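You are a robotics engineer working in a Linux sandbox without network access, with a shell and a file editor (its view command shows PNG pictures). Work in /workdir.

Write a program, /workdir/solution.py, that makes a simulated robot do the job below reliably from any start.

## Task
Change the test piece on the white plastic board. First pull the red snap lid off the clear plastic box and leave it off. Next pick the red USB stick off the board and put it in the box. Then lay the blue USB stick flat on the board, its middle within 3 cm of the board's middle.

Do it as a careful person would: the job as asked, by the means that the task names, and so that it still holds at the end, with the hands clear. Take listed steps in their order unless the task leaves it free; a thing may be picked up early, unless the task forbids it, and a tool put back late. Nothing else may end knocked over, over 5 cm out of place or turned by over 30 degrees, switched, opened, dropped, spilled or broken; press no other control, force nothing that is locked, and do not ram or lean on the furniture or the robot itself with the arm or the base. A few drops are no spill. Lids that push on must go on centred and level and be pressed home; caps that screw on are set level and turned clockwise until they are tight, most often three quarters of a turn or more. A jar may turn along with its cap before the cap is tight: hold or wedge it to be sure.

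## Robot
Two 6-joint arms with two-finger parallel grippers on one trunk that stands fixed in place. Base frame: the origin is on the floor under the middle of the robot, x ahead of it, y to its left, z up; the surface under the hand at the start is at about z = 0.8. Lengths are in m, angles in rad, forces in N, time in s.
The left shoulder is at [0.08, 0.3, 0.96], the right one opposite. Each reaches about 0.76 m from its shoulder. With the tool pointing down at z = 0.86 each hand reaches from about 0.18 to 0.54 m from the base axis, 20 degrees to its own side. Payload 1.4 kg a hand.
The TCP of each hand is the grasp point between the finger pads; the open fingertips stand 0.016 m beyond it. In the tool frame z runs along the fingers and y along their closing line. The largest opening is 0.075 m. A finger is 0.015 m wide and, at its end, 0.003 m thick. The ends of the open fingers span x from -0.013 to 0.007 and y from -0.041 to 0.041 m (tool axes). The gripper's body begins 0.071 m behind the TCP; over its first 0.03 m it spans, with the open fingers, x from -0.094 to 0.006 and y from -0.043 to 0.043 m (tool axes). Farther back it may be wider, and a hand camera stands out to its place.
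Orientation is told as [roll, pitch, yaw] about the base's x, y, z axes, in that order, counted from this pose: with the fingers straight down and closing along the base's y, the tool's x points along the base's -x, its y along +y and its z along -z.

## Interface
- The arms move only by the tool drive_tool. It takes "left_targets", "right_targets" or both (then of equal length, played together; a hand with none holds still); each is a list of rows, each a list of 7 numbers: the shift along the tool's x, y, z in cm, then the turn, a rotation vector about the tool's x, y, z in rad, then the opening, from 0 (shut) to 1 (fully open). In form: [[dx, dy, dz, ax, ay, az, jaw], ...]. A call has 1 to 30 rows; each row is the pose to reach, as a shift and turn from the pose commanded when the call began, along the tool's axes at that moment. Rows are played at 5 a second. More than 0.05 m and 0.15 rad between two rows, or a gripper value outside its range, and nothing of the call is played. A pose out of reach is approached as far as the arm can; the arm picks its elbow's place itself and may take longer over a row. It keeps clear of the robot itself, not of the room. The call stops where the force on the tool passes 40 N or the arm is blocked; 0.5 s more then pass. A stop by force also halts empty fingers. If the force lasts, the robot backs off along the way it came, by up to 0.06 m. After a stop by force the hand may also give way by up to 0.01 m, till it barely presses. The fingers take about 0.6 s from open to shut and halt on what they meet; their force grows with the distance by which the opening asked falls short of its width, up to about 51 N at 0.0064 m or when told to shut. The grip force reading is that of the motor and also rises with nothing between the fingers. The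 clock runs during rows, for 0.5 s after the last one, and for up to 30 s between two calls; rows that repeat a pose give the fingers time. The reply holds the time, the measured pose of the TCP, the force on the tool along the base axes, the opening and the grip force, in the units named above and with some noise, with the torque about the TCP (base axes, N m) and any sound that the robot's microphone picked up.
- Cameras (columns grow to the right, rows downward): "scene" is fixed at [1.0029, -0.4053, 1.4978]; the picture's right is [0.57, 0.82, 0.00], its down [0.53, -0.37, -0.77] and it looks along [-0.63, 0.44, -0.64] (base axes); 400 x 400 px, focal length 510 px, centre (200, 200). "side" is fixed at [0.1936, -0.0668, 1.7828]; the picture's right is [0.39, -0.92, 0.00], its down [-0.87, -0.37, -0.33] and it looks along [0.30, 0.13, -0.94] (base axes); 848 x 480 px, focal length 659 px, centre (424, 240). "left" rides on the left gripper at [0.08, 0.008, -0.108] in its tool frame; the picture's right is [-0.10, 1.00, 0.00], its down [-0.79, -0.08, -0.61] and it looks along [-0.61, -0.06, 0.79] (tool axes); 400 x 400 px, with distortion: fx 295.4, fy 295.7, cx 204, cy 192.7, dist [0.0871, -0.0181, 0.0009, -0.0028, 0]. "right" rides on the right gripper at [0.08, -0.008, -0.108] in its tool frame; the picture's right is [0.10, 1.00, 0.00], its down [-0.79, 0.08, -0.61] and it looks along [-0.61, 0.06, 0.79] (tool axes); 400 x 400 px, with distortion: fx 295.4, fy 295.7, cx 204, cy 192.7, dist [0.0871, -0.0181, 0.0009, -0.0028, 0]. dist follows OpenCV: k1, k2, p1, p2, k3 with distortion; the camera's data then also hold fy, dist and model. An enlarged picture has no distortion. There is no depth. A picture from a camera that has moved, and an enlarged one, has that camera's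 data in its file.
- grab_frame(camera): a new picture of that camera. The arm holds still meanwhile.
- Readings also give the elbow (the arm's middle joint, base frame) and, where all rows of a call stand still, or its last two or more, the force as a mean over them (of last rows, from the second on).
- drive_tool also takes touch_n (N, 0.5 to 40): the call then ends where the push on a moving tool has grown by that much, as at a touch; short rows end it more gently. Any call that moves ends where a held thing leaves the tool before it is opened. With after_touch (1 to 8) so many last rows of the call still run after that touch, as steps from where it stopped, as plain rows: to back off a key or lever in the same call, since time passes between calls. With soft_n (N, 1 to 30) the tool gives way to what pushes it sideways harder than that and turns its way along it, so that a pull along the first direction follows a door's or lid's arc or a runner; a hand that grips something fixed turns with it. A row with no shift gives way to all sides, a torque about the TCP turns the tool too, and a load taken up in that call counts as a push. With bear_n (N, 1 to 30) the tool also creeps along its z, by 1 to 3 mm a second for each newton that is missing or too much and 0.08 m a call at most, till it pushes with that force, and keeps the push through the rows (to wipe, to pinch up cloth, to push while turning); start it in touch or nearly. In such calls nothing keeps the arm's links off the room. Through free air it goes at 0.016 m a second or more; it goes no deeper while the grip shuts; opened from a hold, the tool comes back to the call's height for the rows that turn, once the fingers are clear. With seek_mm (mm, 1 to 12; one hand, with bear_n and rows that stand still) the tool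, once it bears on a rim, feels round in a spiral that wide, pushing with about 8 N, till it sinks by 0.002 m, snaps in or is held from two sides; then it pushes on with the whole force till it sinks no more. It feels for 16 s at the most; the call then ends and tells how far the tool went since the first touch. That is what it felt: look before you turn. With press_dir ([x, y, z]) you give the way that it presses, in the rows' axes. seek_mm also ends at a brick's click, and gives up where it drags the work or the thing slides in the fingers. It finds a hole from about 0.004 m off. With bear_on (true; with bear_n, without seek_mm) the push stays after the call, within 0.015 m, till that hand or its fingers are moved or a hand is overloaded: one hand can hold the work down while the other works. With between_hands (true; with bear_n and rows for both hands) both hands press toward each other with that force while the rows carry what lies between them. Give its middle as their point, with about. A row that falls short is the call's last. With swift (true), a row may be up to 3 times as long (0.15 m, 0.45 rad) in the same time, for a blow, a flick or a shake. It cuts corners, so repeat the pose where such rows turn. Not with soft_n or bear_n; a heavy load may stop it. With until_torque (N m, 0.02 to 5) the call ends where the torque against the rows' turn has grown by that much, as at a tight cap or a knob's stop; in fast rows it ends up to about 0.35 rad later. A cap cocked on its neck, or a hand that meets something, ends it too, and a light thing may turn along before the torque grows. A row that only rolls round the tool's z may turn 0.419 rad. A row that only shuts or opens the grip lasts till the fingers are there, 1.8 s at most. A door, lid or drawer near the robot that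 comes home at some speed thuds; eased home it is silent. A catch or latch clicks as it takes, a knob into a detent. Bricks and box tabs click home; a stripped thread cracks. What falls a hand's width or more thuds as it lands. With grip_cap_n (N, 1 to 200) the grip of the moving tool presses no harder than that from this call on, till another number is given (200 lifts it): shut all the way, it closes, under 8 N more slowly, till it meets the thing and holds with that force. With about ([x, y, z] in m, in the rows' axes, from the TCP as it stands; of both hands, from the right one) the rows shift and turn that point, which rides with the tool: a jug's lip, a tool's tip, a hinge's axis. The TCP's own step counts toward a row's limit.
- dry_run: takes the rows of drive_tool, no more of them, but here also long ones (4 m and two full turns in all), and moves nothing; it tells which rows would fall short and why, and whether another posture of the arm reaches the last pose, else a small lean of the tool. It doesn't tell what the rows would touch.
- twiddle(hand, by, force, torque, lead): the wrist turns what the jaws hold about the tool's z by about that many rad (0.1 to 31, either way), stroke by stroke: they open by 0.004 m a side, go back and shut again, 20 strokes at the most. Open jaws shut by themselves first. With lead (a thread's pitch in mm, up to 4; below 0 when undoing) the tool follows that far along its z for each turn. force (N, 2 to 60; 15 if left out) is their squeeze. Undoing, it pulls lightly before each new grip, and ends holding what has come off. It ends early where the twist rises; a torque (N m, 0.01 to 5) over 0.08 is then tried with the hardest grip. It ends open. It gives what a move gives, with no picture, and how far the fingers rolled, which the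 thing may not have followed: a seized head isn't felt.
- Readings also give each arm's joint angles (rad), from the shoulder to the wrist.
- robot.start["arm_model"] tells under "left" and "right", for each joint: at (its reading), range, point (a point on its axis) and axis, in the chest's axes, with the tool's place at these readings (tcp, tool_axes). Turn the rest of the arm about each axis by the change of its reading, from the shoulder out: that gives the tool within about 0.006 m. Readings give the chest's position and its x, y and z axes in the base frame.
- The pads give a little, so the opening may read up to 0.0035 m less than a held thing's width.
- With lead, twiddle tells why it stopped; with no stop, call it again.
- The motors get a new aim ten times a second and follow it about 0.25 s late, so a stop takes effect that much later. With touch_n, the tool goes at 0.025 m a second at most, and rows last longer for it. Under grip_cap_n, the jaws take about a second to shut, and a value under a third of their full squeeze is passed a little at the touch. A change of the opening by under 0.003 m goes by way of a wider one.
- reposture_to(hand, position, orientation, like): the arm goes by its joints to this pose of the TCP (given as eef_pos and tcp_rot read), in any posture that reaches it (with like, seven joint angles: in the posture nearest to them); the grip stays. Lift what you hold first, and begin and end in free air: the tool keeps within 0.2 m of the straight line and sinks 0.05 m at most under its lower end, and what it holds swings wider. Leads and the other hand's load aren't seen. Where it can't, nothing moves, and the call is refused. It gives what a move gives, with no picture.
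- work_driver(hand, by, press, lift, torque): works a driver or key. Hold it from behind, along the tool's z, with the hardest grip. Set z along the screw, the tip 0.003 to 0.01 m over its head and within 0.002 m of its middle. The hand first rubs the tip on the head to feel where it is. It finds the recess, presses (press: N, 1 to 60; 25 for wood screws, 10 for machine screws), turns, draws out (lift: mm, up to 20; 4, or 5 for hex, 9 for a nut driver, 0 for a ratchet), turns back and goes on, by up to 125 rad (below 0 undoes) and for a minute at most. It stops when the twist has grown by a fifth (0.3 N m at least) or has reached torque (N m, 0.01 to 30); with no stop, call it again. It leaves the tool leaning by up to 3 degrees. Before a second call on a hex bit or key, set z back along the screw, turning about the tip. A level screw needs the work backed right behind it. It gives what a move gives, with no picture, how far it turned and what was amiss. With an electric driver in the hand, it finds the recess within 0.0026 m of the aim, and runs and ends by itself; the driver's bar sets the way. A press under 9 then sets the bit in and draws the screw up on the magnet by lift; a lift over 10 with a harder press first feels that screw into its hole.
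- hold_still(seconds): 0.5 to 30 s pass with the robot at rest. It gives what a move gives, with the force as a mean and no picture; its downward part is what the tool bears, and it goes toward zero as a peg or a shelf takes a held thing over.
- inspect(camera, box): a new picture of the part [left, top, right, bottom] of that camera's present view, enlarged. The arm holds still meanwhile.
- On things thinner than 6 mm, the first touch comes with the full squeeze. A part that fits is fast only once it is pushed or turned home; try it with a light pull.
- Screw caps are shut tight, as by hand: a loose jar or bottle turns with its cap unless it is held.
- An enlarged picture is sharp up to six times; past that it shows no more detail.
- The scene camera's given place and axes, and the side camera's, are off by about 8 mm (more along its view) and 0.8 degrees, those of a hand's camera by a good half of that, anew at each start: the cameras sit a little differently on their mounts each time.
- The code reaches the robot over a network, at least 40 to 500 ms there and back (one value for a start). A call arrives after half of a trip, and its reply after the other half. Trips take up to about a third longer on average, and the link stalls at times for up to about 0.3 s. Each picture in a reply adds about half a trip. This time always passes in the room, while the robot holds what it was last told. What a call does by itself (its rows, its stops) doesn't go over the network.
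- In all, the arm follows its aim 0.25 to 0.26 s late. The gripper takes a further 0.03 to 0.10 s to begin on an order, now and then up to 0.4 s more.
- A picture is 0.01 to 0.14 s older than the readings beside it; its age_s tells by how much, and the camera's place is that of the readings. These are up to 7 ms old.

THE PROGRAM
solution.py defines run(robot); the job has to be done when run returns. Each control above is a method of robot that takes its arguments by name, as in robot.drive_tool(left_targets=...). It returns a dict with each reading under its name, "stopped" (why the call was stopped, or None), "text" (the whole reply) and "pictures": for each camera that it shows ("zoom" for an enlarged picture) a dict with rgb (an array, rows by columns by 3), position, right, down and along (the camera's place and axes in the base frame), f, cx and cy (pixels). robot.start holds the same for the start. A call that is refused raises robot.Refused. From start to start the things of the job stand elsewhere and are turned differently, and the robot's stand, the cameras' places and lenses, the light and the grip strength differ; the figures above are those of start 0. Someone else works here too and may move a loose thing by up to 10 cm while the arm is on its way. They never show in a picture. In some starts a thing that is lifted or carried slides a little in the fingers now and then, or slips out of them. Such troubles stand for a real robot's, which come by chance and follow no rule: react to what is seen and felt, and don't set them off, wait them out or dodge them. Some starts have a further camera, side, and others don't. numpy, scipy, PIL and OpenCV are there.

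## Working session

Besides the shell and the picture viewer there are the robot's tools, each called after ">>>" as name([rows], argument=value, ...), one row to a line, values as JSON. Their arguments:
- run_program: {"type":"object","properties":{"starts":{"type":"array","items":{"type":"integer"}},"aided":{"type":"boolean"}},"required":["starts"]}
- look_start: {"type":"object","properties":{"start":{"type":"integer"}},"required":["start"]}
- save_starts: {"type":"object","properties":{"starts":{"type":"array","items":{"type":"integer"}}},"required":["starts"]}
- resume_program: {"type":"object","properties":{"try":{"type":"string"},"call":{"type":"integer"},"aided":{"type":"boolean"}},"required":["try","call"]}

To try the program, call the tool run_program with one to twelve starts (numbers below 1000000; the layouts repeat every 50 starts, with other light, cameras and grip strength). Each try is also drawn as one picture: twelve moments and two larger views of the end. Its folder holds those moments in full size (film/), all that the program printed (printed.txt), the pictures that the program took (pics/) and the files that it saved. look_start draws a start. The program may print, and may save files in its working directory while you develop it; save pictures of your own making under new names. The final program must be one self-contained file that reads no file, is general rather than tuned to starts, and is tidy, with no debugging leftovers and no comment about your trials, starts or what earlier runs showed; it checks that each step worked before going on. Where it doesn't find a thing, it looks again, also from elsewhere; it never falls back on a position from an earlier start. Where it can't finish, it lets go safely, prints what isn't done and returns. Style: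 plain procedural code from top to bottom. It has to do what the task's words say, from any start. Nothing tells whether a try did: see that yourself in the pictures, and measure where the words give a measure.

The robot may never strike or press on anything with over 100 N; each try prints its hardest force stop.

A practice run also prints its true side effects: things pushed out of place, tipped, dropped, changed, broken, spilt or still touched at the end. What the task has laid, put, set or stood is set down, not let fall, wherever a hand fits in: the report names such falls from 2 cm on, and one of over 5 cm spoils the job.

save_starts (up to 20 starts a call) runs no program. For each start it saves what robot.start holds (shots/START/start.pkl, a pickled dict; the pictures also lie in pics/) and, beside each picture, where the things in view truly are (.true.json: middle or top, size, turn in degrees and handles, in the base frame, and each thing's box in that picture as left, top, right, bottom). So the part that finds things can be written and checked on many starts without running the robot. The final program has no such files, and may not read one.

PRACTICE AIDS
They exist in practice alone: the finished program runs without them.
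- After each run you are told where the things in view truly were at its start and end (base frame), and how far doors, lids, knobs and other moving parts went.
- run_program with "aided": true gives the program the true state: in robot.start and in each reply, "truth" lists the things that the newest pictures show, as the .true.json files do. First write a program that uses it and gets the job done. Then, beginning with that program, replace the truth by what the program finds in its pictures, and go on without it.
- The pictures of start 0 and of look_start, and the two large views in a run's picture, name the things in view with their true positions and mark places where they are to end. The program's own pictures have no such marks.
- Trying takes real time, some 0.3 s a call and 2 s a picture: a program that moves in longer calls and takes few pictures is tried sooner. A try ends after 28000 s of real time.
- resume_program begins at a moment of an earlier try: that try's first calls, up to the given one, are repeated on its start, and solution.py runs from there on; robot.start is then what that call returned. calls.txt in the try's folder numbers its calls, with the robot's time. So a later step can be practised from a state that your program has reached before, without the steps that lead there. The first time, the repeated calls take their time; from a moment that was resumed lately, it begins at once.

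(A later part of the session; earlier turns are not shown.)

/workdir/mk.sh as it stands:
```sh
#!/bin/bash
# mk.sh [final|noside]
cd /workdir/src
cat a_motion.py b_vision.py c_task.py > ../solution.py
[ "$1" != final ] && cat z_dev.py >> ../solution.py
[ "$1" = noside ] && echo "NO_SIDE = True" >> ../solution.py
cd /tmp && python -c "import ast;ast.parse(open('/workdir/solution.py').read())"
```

>>> run_program(starts=[200,201,203,204,205,206,207,208,209,210,211,212])

```text
start 200: the program ran to its end; ended at 501 s after 296 calls; force stops 0; side effects: none; picture: runs/032_start200/film.png
truly, at the start (base frame, m): sample box middle [0.55, -0.152, 0.83], turned -90.0 degrees; usb stick middle [0.494, 0.176, 0.817], turned -175.0 degrees; usb stick middle [0.443, -0.061, 0.804], turned -90.0 degrees; white plastic board middle [0.561, 0.212, 0.806], turned -175.0 degrees; camera target plate middle [0.414, 0.337, 0.813], turned -176.0 degrees; lid middle [0.55, -0.152, 0.859], turned -90.0 degrees; usb stick middle [0.74, -0.332, 0.804], turned -94.0 degrees; dowel pin middle [0.764, -0.261, 0.829], turned -90.0 degrees; usb stick middle [0.745, -0.437, 0.804], turned -87.0 degrees; dowel pin middle [0.764, -0.209, 0.829], turned -90.0 degrees; pin stand middle [0.79, -0.235, 0.809], turned -90.0 degrees; usb stick middle [0.795, -0.337, 0.804], turned -85.0 degrees; red test lead middle [0.795, 0.194, 0.803]; dowel pin middle [0.816, -0.261, 0.829], turned -90.0 degrees; usb stick middle [0.8, -0.432, 0.804], turned -96.0 degrees; dowel pin middle [0.816, -0.209, 0.829], turned -90.0 degrees
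truly, at the end (base frame, m): sample box middle [0.496, -0.173, 0.83], turned -100.0 degrees; usb stick middle [0.513, -0.159, 0.808], turned -105.0 degrees; usb stick middle [0.562, 0.213, 0.817], turned -61.0 degrees; white plastic board middle [0.561, 0.212, 0.806], turned -175.0 degrees; lid middle [0.431, -0.472, 0.813], turned -107.0 degrees; camera target plate middle [0.414, 0.337, 0.813], turned -176.0 degrees
Done.

start 201: the program ran to its end; ended at 477 s after 275 calls; force stops 0; side effects: none; picture: runs/032_start201/film.png
truly, at the start (base frame, m): sample box middle [0.49, -0.17, 0.83], turned -90.0 degrees; usb stick middle [0.376, 0.198, 0.817], turned 178.0 degrees; usb stick middle [0.283, -0.218, 0.804], turned -90.0 degrees; white plastic board middle [0.447, 0.226, 0.806], turned 178.0 degrees; camera target plate middle [0.316, 0.368, 0.813], turned 177.0 degrees; lid middle [0.49, -0.17, 0.859], turned -90.0 degrees; dowel pin middle [0.664, -0.211, 0.829], turned -90.0 degrees; dowel pin middle [0.664, -0.159, 0.829], turned -90.0 degrees; red test lead middle [0.695, 0.244, 0.803]; pin stand middle [0.69, -0.185, 0.809], turned -90.0 degrees; dowel pin middle [0.716, -0.211, 0.829], turned -90.0 degrees; dowel pin middle [0.716, -0.159, 0.829], turned -90.0 degrees
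truly, at the end (base frame, m): sample box middle [0.494, -0.175, 0.83], turned -90.0 degrees; usb stick middle [0.491, -0.166, 0.808], turned -92.0 degrees; usb stick middle [0.451, 0.216, 0.817], turned 88.0 degrees; white plastic board middle [0.447, 0.226, 0.806], turned 178.0 degrees; lid middle [0.404, -0.449, 0.813], turned -114.0 degrees; camera target plate middle [0.316, 0.368, 0.813], turned 177.0 degrees
truly, parts that move: bench scale tare button slides from 0 (shut) to 2 (open) mm: -0 at the start, -0 to -0 on the way, -0 at the end
Done.

start 203: the program ran to its end; ended at 445 s after 288 calls; force stops 0; side effects: none; picture: runs/032_start203/film.png
truly, at the start (base frame, m): sample box middle [0.468, -0.17, 0.83], turned -90.0 degrees; usb stick middle [0.385, 0.232, 0.817], turned 101.0 degrees; usb stick middle [0.358, -0.241, 0.804], turned -90.0 degrees; white plastic board middle [0.428, 0.169, 0.806], turned 101.0 degrees; lid middle [0.468, -0.17, 0.859], turned -90.0 degrees; camera target plate middle [0.536, 0.329, 0.813], turned 100.0 degrees; usb stick middle [0.658, -0.35, 0.804], turned -94.0 degrees; usb stick middle [0.713, -0.355, 0.804], turned -85.0 degrees; dowel pin middle [0.714, -0.211, 0.829], turned -90.0 degrees; dowel pin middle [0.714, -0.159, 0.829], turned -90.0 degrees; red test lead middle [0.745, 0.244, 0.803]; usb stick middle [0.718, -0.45, 0.804], turned -96.0 degrees; pin stand middle [0.74, -0.185, 0.809], turned -90.0 degrees; usb stick middle [0.768, -0.35, 0.804], turned -102.0 degrees; dowel pin middle [0.766, -0.211, 0.829], turned -90.0 degrees; dowel pin middle [0.766, -0.159, 0.829], turned -90.0 degrees
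truly, at the end (base frame, m): sample box middle [0.484, -0.171, 0.83], turned -87.0 degrees; usb stick middle [0.482, -0.17, 0.808], turned -84.0 degrees; usb stick middle [0.42, 0.171, 0.817], turned 91.0 degrees; white plastic board middle [0.428, 0.169, 0.806], turned 101.0 degrees; lid middle [0.407, -0.424, 0.813], turned -107.0 degrees; camera target plate middle [0.537, 0.329, 0.813], turned 100.0 degrees; usb stick middle [0.663, -0.455, 0.804], turned -87.0 degrees
Done.

start 204: the program ran to its end; ended at 396 s after 243 calls; force stops 0; side effects: none; picture: runs/032_start204/film.png
truly, at the start (base frame, m): sample box middle [0.45, -0.23, 0.83], turned -90.0 degrees; usb stick middle [0.42, 0.115, 0.817], turned 3.0 degrees; usb stick middle [0.327, -0.177, 0.804], turned -90.0 degrees; white plastic board middle [0.352, 0.081, 0.806], turned 3.0 degrees; lid middle [0.45, -0.23, 0.859], turned -90.0 degrees; red test lead middle [0.695, 0.244, 0.803]; camera target plate middle [0.495, -0.049, 0.813], turned 2.0 degrees; usb stick middle [0.64, -0.41, 0.804], turned -94.0 degrees; dowel pin middle [0.664, -0.211, 0.829], turned -90.0 degrees; dowel pin middle [0.664, -0.159, 0.829], turned -90.0 degrees; crimp pin middle [0.765, 0.446, 0.803], turned 68.0 degrees; crimp pin middle [0.704, 0.044, 0.803], turned -59.0 degrees; pin stand middle [0.69, -0.185, 0.809], turned -90.0 degrees; usb stick middle [0.645, -0.515, 0.804], turned -87.0 degrees; usb stick middle [0.695, -0.415, 0.804], turned -85.0 degrees; dowel pin middle [0.716, -0.211, 0.829], turned -90.0 degrees
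truly, at the end (base frame, m): sample box middle [0.45, -0.234, 0.83], turned -91.0 degrees; usb stick middle [0.45, -0.24, 0.808], turned 93.0 degrees; usb stick middle [0.363, 0.075, 0.817], turned -179.0 degrees; white plastic board middle [0.352, 0.081, 0.806], turned 3.0 degrees; lid middle [0.41, -0.51, 0.813], turned -108.0 degrees; usb stick middle [0.645, -0.515, 0.804], turned -87.0 degrees; bench scale tare button middle [0.639, -0.705, 0.819], slid to -0.0 (shut 0.0, open 0.002); usb stick middle [0.64, -0.41, 0.804], turned -94.0 degrees
truly, parts that move: bench scale tare button slides from 0 (shut) to 2 (open) mm: -0 at the start, -0 to -0 on the way, -0 at the end
Done.

start 205: the program ran to its end; ended at 373 s after 236 calls; force stops 0; side effects: none; picture: runs/032_start205/film.png
truly, at the start (base frame, m): sample box middle [0.5, -0.105, 0.83], turned -90.0 degrees; usb stick middle [0.339, 0.202, 0.817], turned 178.0 degrees; usb stick middle [0.384, -0.138, 0.804], turned -90.0 degrees; white plastic board middle [0.41, 0.23, 0.806], turned 178.0 degrees; camera target plate middle [0.278, 0.372, 0.813], turned 177.0 degrees; lid middle [0.5, -0.105, 0.859], turned -90.0 degrees; usb stick middle [0.69, -0.285, 0.804], turned -94.0 degrees; usb stick middle [0.695, -0.39, 0.804], turned -87.0 degrees; dowel pin middle [0.714, -0.211, 0.829], turned -90.0 degrees; dowel pin middle [0.714, -0.159, 0.829], turned -90.0 degrees; usb stick middle [0.745, -0.29, 0.804], turned -85.0 degrees; red test lead middle [0.745, 0.244, 0.803]; pin stand middle [0.74, -0.185, 0.809], turned -90.0 degrees; usb stick middle [0.75, -0.385, 0.804], turned -96.0 degrees; dowel pin middle [0.766, -0.211, 0.829], turned -90.0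 degrees; dowel pin middle [0.766, -0.159, 0.829], turned -90.0 degrees
truly, at the end (base frame, m): sample box middle [0.514, -0.102, 0.83], turned -88.0 degrees; usb stick middle [0.518, -0.092, 0.808], turned -89.0 degrees; usb stick middle [0.418, 0.239, 0.817], turned -95.0 degrees; white plastic board middle [0.41, 0.23, 0.806], turned 178.0 degrees; camera target plate middle [0.278, 0.372, 0.813], turned 177.0 degrees; lid middle [0.394, -0.356, 0.813], turned -113.0 degrees
Done.

start 206: the program ran to its end; ended at 372 s after 246 calls; force stops 0; side effects: none; picture: runs/032_start206/film.png
truly, at the start (base frame, m): sample box middle [0.422, -0.17, 0.83], turned -90.0 degrees; usb stick middle [0.405, 0.102, 0.817], turned -150.0 degrees; usb stick middle [0.354, -0.229, 0.804], turned -90.0 degrees; white plastic board middle [0.451, 0.163, 0.806], turned -150.0 degrees; lid middle [0.422, -0.17, 0.859], turned -90.0 degrees; camera target plate middle [0.265, 0.215, 0.813], turned -151.0 degrees; usb stick middle [0.612, -0.35, 0.804], turned -94.0 degrees; usb stick middle [0.617, -0.455, 0.804], turned -87.0 degrees; usb stick middle [0.667, -0.355, 0.804], turned -85.0 degrees; usb stick middle [0.672, -0.45, 0.804], turned -96.0 degrees; dowel pin middle [0.714, -0.211, 0.829], turned -90.0 degrees; usb stick middle [0.722, -0.35, 0.804], turned -102.0 degrees; dowel pin middle [0.714, -0.159, 0.829], turned -90.0 degrees; red test lead middle [0.745, 0.244, 0.803]; pin stand middle [0.74, -0.185, 0.809], turned -90.0 degrees; dowel pin middle [0.766, -0.211, 0.829], turned -90.0 degrees
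truly, at the end (base frame, m): sample box middle [0.442, -0.175, 0.83], turned -91.0 degrees; usb stick middle [0.443, -0.168, 0.808], turned -91.0 degrees; usb stick middle [0.461, 0.167, 0.817], turned 90.0 degrees; white plastic board middle [0.451, 0.163, 0.806], turned -150.0 degrees; lid middle [0.415, -0.427, 0.813], turned -107.0 degrees; camera target plate middle [0.265, 0.215, 0.813], turned -151.0 degrees; usb stick middle [0.617, -0.455, 0.804], turned -87.0 degrees; usb stick middle [0.612, -0.35, 0.804], turned -94.0 degrees
Done.

start 207: the program ran to its end; ended at 342 s after 233 calls; force stops 0; side effects: none; picture: runs/032_start207/film.png
truly, at the start (base frame, m): sample box middle [0.489, -0.17, 0.83], turned -90.0 degrees; usb stick middle [0.418, 0.203, 0.817], turned 88.0 degrees; usb stick middle [0.35, -0.116, 0.804], turned -90.0 degrees; white plastic board middle [0.446, 0.132, 0.806], turned 88.0 degrees; lid middle [0.489, -0.17, 0.859], turned -90.0 degrees; camera target plate middle [0.587, 0.264, 0.813], turned 88.0 degrees; usb stick middle [0.679, -0.35, 0.804], turned -94.0 degrees; usb stick middle [0.684, -0.455, 0.804], turned -87.0 degrees; usb stick middle [0.734, -0.355, 0.804], turned -85.0 degrees; usb stick middle [0.739, -0.45, 0.804], turned -96.0 degrees; red test lead middle [0.795, 0.244, 0.803]
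truly, at the end (base frame, m): sample box middle [0.498, -0.171, 0.83], turned -90.0 degrees; usb stick middle [0.498, -0.161, 0.808], turned -91.0 degrees; usb stick middle [0.444, 0.14, 0.817], turned -88.0 degrees; white plastic board middle [0.446, 0.132, 0.806], turned 88.0 degrees; lid middle [0.423, -0.431, 0.813], turned -111.0 degrees
Done.

start 208: the program ran to its end; ended at 387 s after 244 calls; force stops 0; side effects: none; picture: runs/032_start208/film.png
truly, at the start (base frame, m): sample box middle [0.55, -0.069, 0.83], turned -90.0 degrees; usb stick middle [0.492, 0.191, 0.817], turned -118.0 degrees; usb stick middle [0.32, -0.008, 0.804], turned -90.0 degrees; white plastic board middle [0.498, 0.267, 0.806], turned -118.0 degrees; camera target plate middle [0.313, 0.211, 0.813], turned -119.0 degrees; lid middle [0.55, -0.069, 0.859], turned -90.0 degrees; usb stick middle [0.74, -0.249, 0.804], turned -94.0 degrees; usb stick middle [0.745, -0.354, 0.804], turned -87.0 degrees; dowel pin middle [0.764, -0.161, 0.829], turned -90.0 degrees; red test lead middle [0.795, 0.294, 0.803]; usb stick middle [0.795, -0.254, 0.804], turned -85.0 degrees; usb stick middle [0.8, -0.349, 0.804], turned -96.0 degrees; dowel pin middle [0.764, -0.109, 0.829], turned -90.0 degrees; pin stand middle [0.79, -0.135, 0.809], turned -90.0 degrees; dowel pin middle [0.816, -0.161, 0.829], turned -90.0 degrees
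truly, at the end (base frame, m): sample box middle [0.532, -0.072, 0.83], turned -90.0 degrees; usb stick middle [0.532, -0.084, 0.808], turned -90.0 degrees; usb stick middle [0.495, 0.276, 0.817], turned -91.0 degrees; white plastic board middle [0.498, 0.267, 0.806], turned -118.0 degrees; lid middle [0.429, -0.334, 0.813], turned -108.0 degrees; camera target plate middle [0.313, 0.211, 0.813], turned -119.0 degrees
Done.

start 209: the program ran to its end; ended at 429 s after 273 calls; force stops 0; side effects: none; picture: runs/032_start209/film.png
truly, at the start (base frame, m): sample box middle [0.459, -0.22, 0.83], turned -90.0 degrees; usb stick middle [0.554, 0.145, 0.817], turned 10.0 degrees; usb stick middle [0.37, -0.271, 0.804], turned -90.0 degrees; white plastic board middle [0.491, 0.103, 0.806], turned 10.0 degrees; lid middle [0.459, -0.22, 0.859], turned -90.0 degrees; usb stick middle [0.649, -0.4, 0.804], turned -94.0 degrees; dowel pin middle [0.714, -0.261, 0.829], turned -90.0 degrees; usb stick middle [0.704, -0.405, 0.804], turned -85.0 degrees; dowel pin middle [0.714, -0.209, 0.829], turned -90.0 degrees; usb stick middle [0.654, -0.505, 0.804], turned -87.0 degrees; pin stand middle [0.74, -0.235, 0.809], turned -90.0 degrees; red test lead middle [0.745, 0.194, 0.803]; dowel pin middle [0.766, -0.261, 0.829], turned -90.0 degrees; usb stick middle [0.709, -0.5, 0.804], turned -96.0 degrees; usb stick middle [0.759, -0.4, 0.804], turned -102.0 degrees; dowel pin middle [0.766, -0.209, 0.829], turned -90.0 degrees
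truly, at the end (base frame, m): sample box middle [0.463, -0.224, 0.83], turned -90.0 degrees; usb stick middle [0.463, -0.223, 0.808], turned 91.0 degrees; usb stick middle [0.499, 0.102, 0.817], turned 178.0 degrees; white plastic board middle [0.491, 0.103, 0.806], turned 10.0 degrees; lid middle [0.406, -0.535, 0.813], turned -110.0 degrees; usb stick middle [0.654, -0.505, 0.804], turned -87.0 degrees
Done.

start 210: the program ran to its end; ended at 367 s after 228 calls; force stops 0; side effects: none; picture: runs/032_start210/film.png
truly, at the start (base frame, m): sample box middle [0.416, -0.22, 0.83], turned -90.0 degrees; usb stick middle [0.455, 0.094, 0.817], turned -85.0 degrees; usb stick middle [0.326, -0.256, 0.804], turned -90.0 degrees; white plastic board middle [0.418, 0.161, 0.806], turned -85.0 degrees; lid middle [0.416, -0.22, 0.859], turned -90.0 degrees; usb stick middle [0.606, -0.4, 0.804], turned -94.0 degrees; camera target plate middle [0.294, 0.013, 0.813], turned -85.0 degrees; dowel pin middle [0.714, -0.261, 0.829], turned -90.0 degrees; dowel pin middle [0.714, -0.209, 0.829], turned -90.0 degrees; pin stand middle [0.74, -0.235, 0.809], turned -90.0 degrees; red test lead middle [0.745, 0.194, 0.803]; dowel pin middle [0.766, -0.261, 0.829], turned -90.0 degrees; dowel pin middle [0.766, -0.209, 0.829], turned -90.0 degrees
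truly, at the end (base frame, m): sample box middle [0.429, -0.224, 0.83], turned -89.0 degrees; usb stick middle [0.418, -0.22, 0.808], turned -85.0 degrees; usb stick middle [0.416, 0.159, 0.817], turned -154.0 degrees; white plastic board middle [0.418, 0.161, 0.806], turned -84.0 degrees; lid middle [0.418, -0.528, 0.813], turned -114.0 degrees; usb stick middle [0.611, -0.505, 0.804], turned -87.0 degrees; usb stick middle [0.606, -0.4, 0.804], turned -94.0 degrees; usb stick middle [0.666, -0.5, 0.804], turned -96.0 degrees
Done.

start 211: the program ran to its end; ended at 568 s after 289 calls; force stops 0; side effects: none; picture: runs/032_start211/film.png
truly, at the start (base frame, m): sample box middle [0.5, -0.114, 0.83], turned -90.0 degrees; usb stick middle [0.568, 0.259, 0.817], turned -20.0 degrees; usb stick middle [0.402, -0.095, 0.804], turned -90.0 degrees; white plastic board middle [0.492, 0.254, 0.806], turned -20.0 degrees; lid middle [0.5, -0.114, 0.859], turned -90.0 degrees; camera target plate middle [0.574, 0.079, 0.813], turned -20.0 degrees; usb stick middle [0.69, -0.294, 0.804], turned -94.0 degrees; usb stick middle [0.695, -0.399, 0.804], turned -87.0 degrees; dowel pin middle [0.714, -0.211, 0.829], turned -90.0 degrees; dowel pin middle [0.714, -0.159, 0.829], turned -90.0 degrees; usb stick middle [0.745, -0.299, 0.804], turned -85.0 degrees; red test lead middle [0.745, 0.244, 0.803]; pin stand middle [0.74, -0.185, 0.809], turned -90.0 degrees; usb stick middle [0.75, -0.394, 0.804], turned -96.0 degrees; dowel pin middle [0.766, -0.211, 0.829], turned -90.0 degrees; dowel pin middle [0.766, -0.159, 0.829], turned -90.0 degrees
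truly, at the end (base frame, m): sample box middle [0.512, -0.118, 0.83], turned -89.0 degrees; usb stick middle [0.504, -0.12, 0.808], turned 92.0 degrees; usb stick middle [0.492, 0.252, 0.817], turned -92.0 degrees; white plastic board middle [0.492, 0.254, 0.806], turned -19.0 degrees; lid middle [0.41, -0.367, 0.813], turned -107.0 degrees
Done.

start 212: the program ran to its end; ended at 384 s after 247 calls; force stops 0; side effects: none; picture: runs/032_start212/film.png
truly, at the start (base frame, m): sample box middle [0.592, -0.17, 0.83], turned -90.0 degrees; usb stick middle [0.454, 0.199, 0.817], turned 91.0 degrees; usb stick middle [0.409, -0.256, 0.804], turned -90.0 degrees; white plastic board middle [0.486, 0.13, 0.806], turned 91.0 degrees; lid middle [0.592, -0.17, 0.859], turned -90.0 degrees; camera target plate middle [0.62, 0.269, 0.813], turned 91.0 degrees; dowel pin middle [0.764, -0.211, 0.829], turned -90.0 degrees; dowel pin middle [0.764, -0.159, 0.829], turned -90.0 degrees; usb stick middle [0.782, -0.35, 0.804], turned -94.0 degrees; red test lead middle [0.795, 0.244, 0.803]; pin stand middle [0.79, -0.185, 0.809], turned -90.0 degrees; usb stick middle [0.787, -0.455, 0.804], turned -87.0 degrees; dowel pin middle [0.816, -0.211, 0.829], turned -90.0 degrees; dowel pin middle [0.816, -0.159, 0.829], turned -90.0 degrees
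truly, at the end (base frame, m): sample box middle [0.572, -0.169, 0.83], turned -94.0 degrees; usb stick middle [0.575, -0.166, 0.808], turned -121.0 degrees; usb stick middle [0.488, 0.139, 0.817], turned -121.0 degrees; white plastic board middle [0.486, 0.13, 0.806], turned 92.0 degrees; lid middle [0.426, -0.466, 0.813], turned -108.0 degrees
Done.
```

View /workdir/runs/032_start200/film.png

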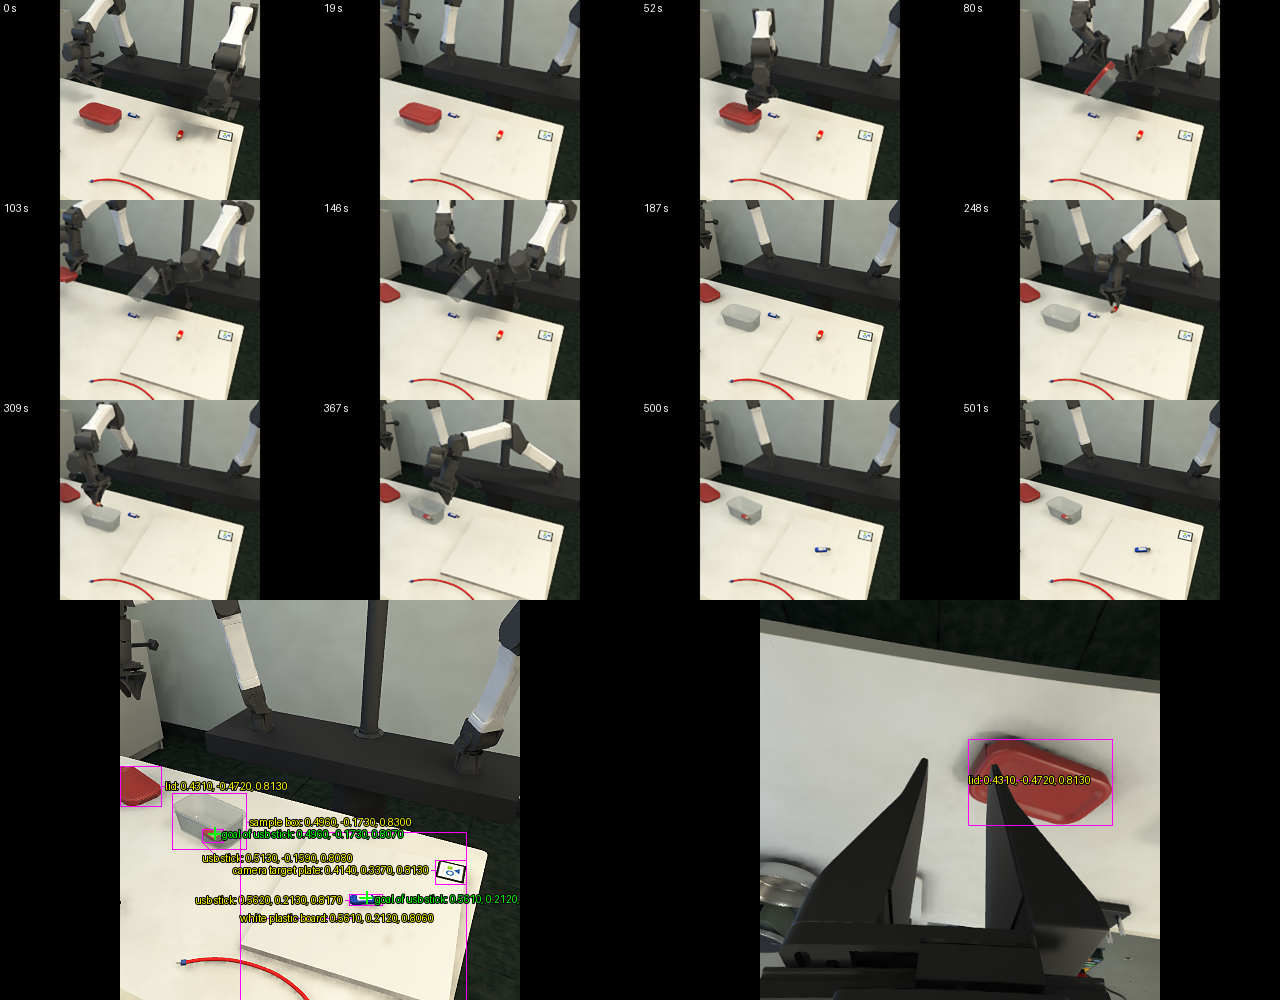

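```bash
cd /workdir; ls runs/032_start200 runs/032_start200/pics | head -80; head -c 1500 runs/032_start200/calls.txt
```

```text
runs/032_start200:
calls.txt
film
film.png
pics
printed.txt
solution.py

runs/032_start200/pics:
000_left.json
000_left.png
000_right.json
000_right.png
000_scene.json
000_scene.png
000_side.json
000_side.png
007_side.json
007_side.png
008_scene.json
008_scene.png
011_right.json
011_right.png
013_side.json
013_side.png
014_scene.json
014_scene.png
018_right.json
018_right.png
023_right.json
023_right.png
026_right.json
026_right.png
055_left.json
055_left.png
057_left.json
057_left.png
060_left.json
060_left.png
062_left.json
062_left.png
064_left.json
064_left.png
067_left.json
067_left.png
070_left.json
070_left.png
073_left.json
073_left.png
140_side.json
140_side.png
141_scene.json
141_scene.png
142_side.json
142_side.png
143_scene.json
143_scene.png
147_left.json
147_left.png
150_left.json
150_left.png
155_left.json
155_left.png
189_side.json
189_side.png
190_scene.json
190_scene.png
193_right.json
193_right.png
197_right.json
197_right.png
200_right.json
200_right.png
215_right.json
215_right.png
219_right.json
219_right.png
239_side.json
239_side.png
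240_scene.json
1 2.1 s drive_tool
2 5.7 s drive_tool
3 7.7 s drive_tool
4 11.3 s drive_tool
5 11.6 s grab_frame
6 12.2 s grab_frame
7 19.0 s drive_tool
8 19.3 s grab_frame
9 22.2 s drive_tool
10 22.5 s grab_frame
11 23.0 s grab_frame
12 25.0 s drive_tool
13 30.0 s drive_tool
14 30.3 s grab_frame
15 33.6 s drive_tool
16 34.6 s drive_tool
17 35.7 s drive_tool
18 36.0 s grab_frame
19 37.7 s drive_tool
20 38.9 s drive_tool
21 39.2 s grab_frame
22 40.8 s drive_tool
23 41.8 s drive_tool
24 42.8 s drive_tool
25 45.1 s drive_tool
26 46.1 s drive_tool
27 47.1 s drive_tool
28 48.0 s drive_tool
29 49.0 s drive_tool
30 50.0 s drive_tool
31 51.0 s drive_tool
32 52.0 s drive_tool
33 53.1 s drive_tool
34 54.0 s drive_tool
35 55.0 s drive_tool
36 56.8 s drive_tool
37 59.2 s drive_tool
38 63.0 s drive_tool
39 64.0 s drive_tool
40 65.1 s drive_tool
41 66.1 s drive_tool
42 67.7 s drive_tool
43 72.7 s drive_tool
44 73.0 s grab_frame
45 77.0 s drive_tool
46 77.3 s grab_frame
47 79.9 s drive_tool
48 80.2 s grab_frame
49 81.6 s drive_tool
50 81.8 s grab_frame
51 83.2 s drive_tool
52 83.6 s grab_frame
53 85.1 s drive_tool
54 85.4 s grab_frame
55 86.8 s drive_tool
56 89.9 s drive_tool
57 90.1 s grab_frame
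58 91.7 s drive_tool
59 92.0 s grab_frame
60 94.0 s drive_tool
61 95.0 s drive_tool
62 96.0 s drive_tool
63 97.2 s drive_tool
64 102.6 s drive_tool
65 105.1 s drive_tool
66 106.1 s drive_tool
67 107.2 s drive_tool
68 109.2 s drive_tool
69 110.2 s drive_tool
70 111.3 s drive_tool
71 112.3 s drive_tool
72 113.3 s dr
```

```bash
cd /workdir && ls runs/032_start200/film; ls runs/032_start200/pics | grep png | tail -32 | tr '\n' ' '; grep -n grab runs/032_start200/calls.txt | sed -n 14,40p | tr '\n' ' '; python - <<'E'
import cv2,numpy as np,glob
d='runs/032_start200/pics/'
names=['190_scene','193_right','197_right','200_right','215_right','219_right','240_scene']
ims=[]
for n in names:
    im=cv2.imread(d+n+'.png'); cv2.putText(im,n,(5,20),0,0.6,(0,255,255),2); ims.append(im)
ims.append(cv2.resize(cv2.imread(sorted(glob.glob('runs/032_start200/film/*'))[8]),(400,400)))
cv2.imwrite('v/a.png',np.vstack([np.hstack(ims[:4]),np.hstack(ims[4:])]))
E
```

```text
00_0s.png
01_19s.png
02_52s.png
03_80s.png
04_103s.png
05_146s.png
06_187s.png
07_248s.png
08_309s.png
09_367s.png
10_500s.png
11_501s.png
064_left.png 067_left.png 070_left.png 073_left.png 140_side.png 141_scene.png 142_side.png 143_scene.png 147_left.png 150_left.png 155_left.png 189_side.png 190_scene.png 193_right.png 197_right.png 200_right.png 215_right.png 219_right.png 239_side.png 240_scene.png 241_side.png 242_scene.png 245_left.png 249_left.png 253_left.png 288_side.png 289_scene.png 292_left.png 297_left.png 301_left.png 335_side.png 336_scene.png 54:54 85.4 s grab_frame 57:57 90.1 s grab_frame 59:59 92.0 s grab_frame 115:115 186.1 s grab_frame 116:116 186.6 s grab_frame 117:117 188.2 s grab_frame 118:118 188.8 s grab_frame 121:121 199.6 s grab_frame 124:124 205.1 s grab_frame 128:128 211.1 s grab_frame 159:159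 258.9 s grab_frame 160:160 259.4 s grab_frame 163:163 271.1 s grab_frame 166:166 277.3 s grab_frame 169:169 282.8 s grab_frame 183:183 304.9 s grab_frame 186:186 310.1 s grab_frame 205:205 342.0 s grab_frame 206:206 342.5 s grab_frame 207:207 347.9 s grab_frame 208:208 348.4 s grab_frame 211:211 362.1 s grab_frame 214:214 367.7 s grab_frame 218:218 372.9 s grab_frame 251:251 423.5 s grab_frame 252:252 423.9 s grab_frame 255:255 441.1 s grab_frame 
```

View /workdir/v/a.png

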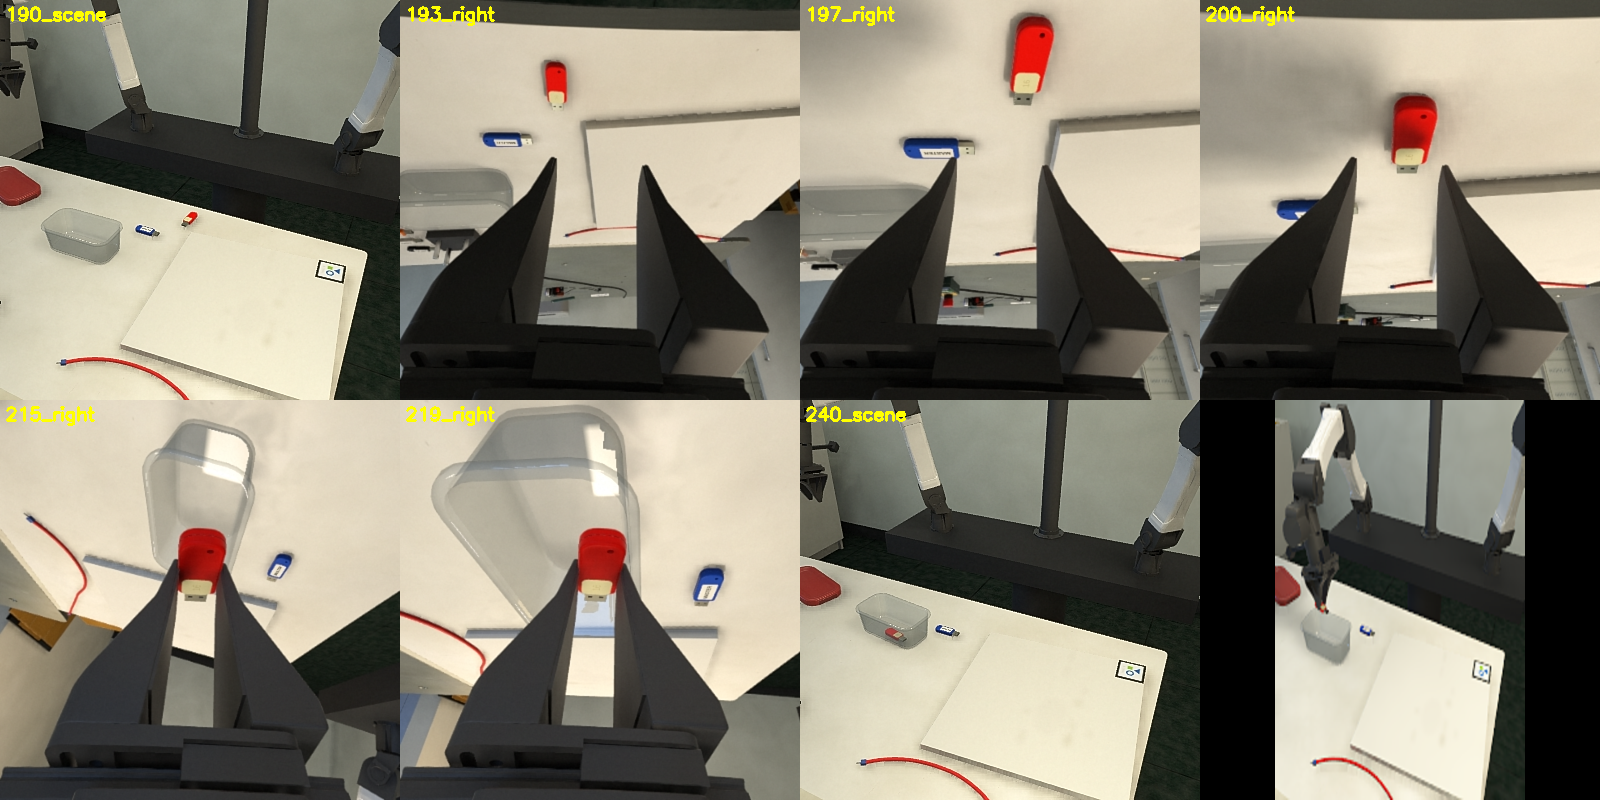

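```bash
cd /workdir && cp solution.py final_v4.py && ./mk.sh && cat tr.sh dv.py | head -60
```

```text
#!/bin/bash
# tr.sh rundir from to [grep -v pattern]
awk -v a=${2:-0} -v b=${3:-99999} '$1>=a && $1<=b' runs/$1/trace.txt | grep -v "^ *[0-9.]* *search" | sed 's/  */ /g; s/ sam\[.*//' | grep -vE "${4:-XXXX}" | cut -c1-170
from dl import *
import os
src=''.join(open('/workdir/src/'+f).read() for f in ('a_motion.py','b_vision.py','c_task.py'))
exec(compile(src,'src','exec'))
def hp(e,h=None):
    state['now']=e['now']; return pose(h or e['cam'])
def overlay(pic,T,ol,k=2,crop=None,extra=()):
    im=cv2.resize(pic['rgb'][:,:,::-1],None,fx=k,fy=k,interpolation=cv2.INTER_CUBIC)
    P,t=ol(apply(inv(T),pic['position'])); uv,n=edge_normals(pic,T,P,t)
    for (u,v),m in zip((uv+0.5)*k-0.5,n):
        cv2.line(im,(int(round(u)),int(round(v))),(int(round(u+4*m[0])),int(round(v+4*m[1]))),(0,255,255),1); cv2.circle(im,(int(round(u)),int(round(v))),1,(0,255,0),-1)
    c=cv2.resize(pic['clear'],None,fx=k,fy=k)>0.5
    ct=cv2.findContours(c.astype(np.uint8),cv2.RETR_LIST,cv2.CHAIN_APPROX_SIMPLE)[0]; cv2.drawContours(im,ct,-1,(255,100,0),1)
    if crop: im=im[int(crop[1]*k):int(crop[3]*k),int(crop[0]*k):int(crop[2]*k)]
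    return im
_M={}
def mount(e,h=None):
    h=h or e['cam']; key=(e['run'],h)
    if key not in _M:
        f='/workdir/runs/'+e['run'].replace('/','_start')
        try: _M[key]=np.load(f+f'/mount_{h}.npy')
        except FileNotFoundError:
            A=[]
            for q in entries('^(start|park|overview|red_hi|redR_hi|lid_hi|blue_hi|box_left|lid_left|redput_after).*:'+h,f[9:]):
                H=hp(q); g=gap(h); pic=prepare(q['pic'])
                T,s=fit(pic,-pic['light'],lambda eye:finger_outline(g),H,[.004]*3+[0]*3,0.4)
                if s>0.9: A.append(-(inv(H)@T)[:3,3])
            _M[key]=np.median(A,0); np.save(f+f'/mount_{h}.npy',_M[key])
    return _M[key]
def prep(e):
    if e['cam'] not in HANDS: return prepare(e['pic'])
    m=mount(e); H=hp(e); return prepare(e['pic'],H,gap(e['cam']),m)
def tru(e,name): return [t for t in e['now']['truth'] if t['name']==name]
def tbox(e):
    t=(tru(e,'sample box') or tru(e,'lid'))[0]; return frame((*t['centre'][:2],0.8),yaw=(t['yaw']+180)%180-90)
BOTTOM = tool((0, 0.025, 0.006), -110, -90) @ frame((0.007, 0, -0.016))
def rel(A,B):
    D=inv(A)@B; return np.r_[D[:3,3]*1000,np.degrees(turn_vector(D[:3,:3]))].round(1)
```

>>> run_program(starts=[200,211], aided=true)

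```text
start 200: the program ran to its end; ended at 411 s after 244 calls; force stops 0; side effects: none; picture: runs/033_start200/film.png
truly, at the start (base frame, m): sample box middle [0.55, -0.152, 0.83], turned -90.0 degrees; usb stick middle [0.494, 0.176, 0.817], turned -175.0 degrees; usb stick middle [0.443, -0.061, 0.804], turned -90.0 degrees; white plastic board middle [0.561, 0.212, 0.806], turned -175.0 degrees; camera target plate middle [0.414, 0.337, 0.813], turned -176.0 degrees; lid middle [0.55, -0.152, 0.859], turned -90.0 degrees; usb stick middle [0.74, -0.332, 0.804], turned -94.0 degrees; dowel pin middle [0.764, -0.261, 0.829], turned -90.0 degrees; usb stick middle [0.745, -0.437, 0.804], turned -87.0 degrees; dowel pin middle [0.764, -0.209, 0.829], turned -90.0 degrees; pin stand middle [0.79, -0.235, 0.809], turned -90.0 degrees; usb stick middle [0.795, -0.337, 0.804], turned -85.0 degrees; red test lead middle [0.795, 0.194, 0.803]; dowel pin middle [0.816, -0.261, 0.829], turned -90.0 degrees; usb stick middle [0.8, -0.432, 0.804], turned -96.0 degrees; dowel pin middle [0.816, -0.209, 0.829], turned -90.0 degrees
truly, at the end (base frame, m): sample box middle [0.532, -0.164, 0.83], turned -94.0 degrees; usb stick middle [0.533, -0.152, 0.808], turned -103.0 degrees; usb stick middle [0.564, 0.22, 0.817], turned -61.0 degrees; white plastic board middle [0.561, 0.212, 0.806], turned -175.0 degrees; lid middle [0.432, -0.473, 0.813], turned -107.0 degrees; camera target plate middle [0.414, 0.337, 0.813], turned -176.0 degrees
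94.3 ['open_box', 'pull_lid'] None heard: pop
Done.
time 410.3 calls 244 pics 39 {'left': array([ 6., -2., -9.]), 'right': array([-2.,  3.,  6.])}

start 211: the program ran to its end; ended at 564 s after 284 calls; force stops 0; side effects: none; picture: runs/033_start211/film.png
truly, at the start (base frame, m): sample box middle [0.5, -0.114, 0.83], turned -90.0 degrees; usb stick middle [0.568, 0.259, 0.817], turned -20.0 degrees; usb stick middle [0.402, -0.095, 0.804], turned -90.0 degrees; white plastic board middle [0.492, 0.254, 0.806], turned -20.0 degrees; lid middle [0.5, -0.114, 0.859], turned -90.0 degrees; camera target plate middle [0.574, 0.079, 0.813], turned -20.0 degrees; usb stick middle [0.69, -0.294, 0.804], turned -94.0 degrees; usb stick middle [0.695, -0.399, 0.804], turned -87.0 degrees; dowel pin middle [0.714, -0.211, 0.829], turned -90.0 degrees; dowel pin middle [0.714, -0.159, 0.829], turned -90.0 degrees; usb stick middle [0.745, -0.299, 0.804], turned -85.0 degrees; red test lead middle [0.745, 0.244, 0.803]; pin stand middle [0.74, -0.185, 0.809], turned -90.0 degrees; usb stick middle [0.75, -0.394, 0.804], turned -96.0 degrees; dowel pin middle [0.766, -0.211, 0.829], turned -90.0 degrees; dowel pin middle [0.766, -0.159, 0.829], turned -90.0 degrees
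truly, at the end (base frame, m): sample box middle [0.505, -0.118, 0.83], turned -90.0 degrees; usb stick middle [0.505, -0.121, 0.808], turned 88.0 degrees; usb stick middle [0.491, 0.253, 0.817], turned -92.0 degrees; white plastic board middle [0.492, 0.254, 0.806], turned -19.0 degrees; lid middle [0.405, -0.37, 0.813], turned -112.0 degrees
87.6 ['open_box', 'pull_lid'] None heard: pop
Done.
time 562.4 calls 284 pics 48 {'left': array([-7., -1.,  8.]), 'right': array([-7., -4.,  4.])}
```

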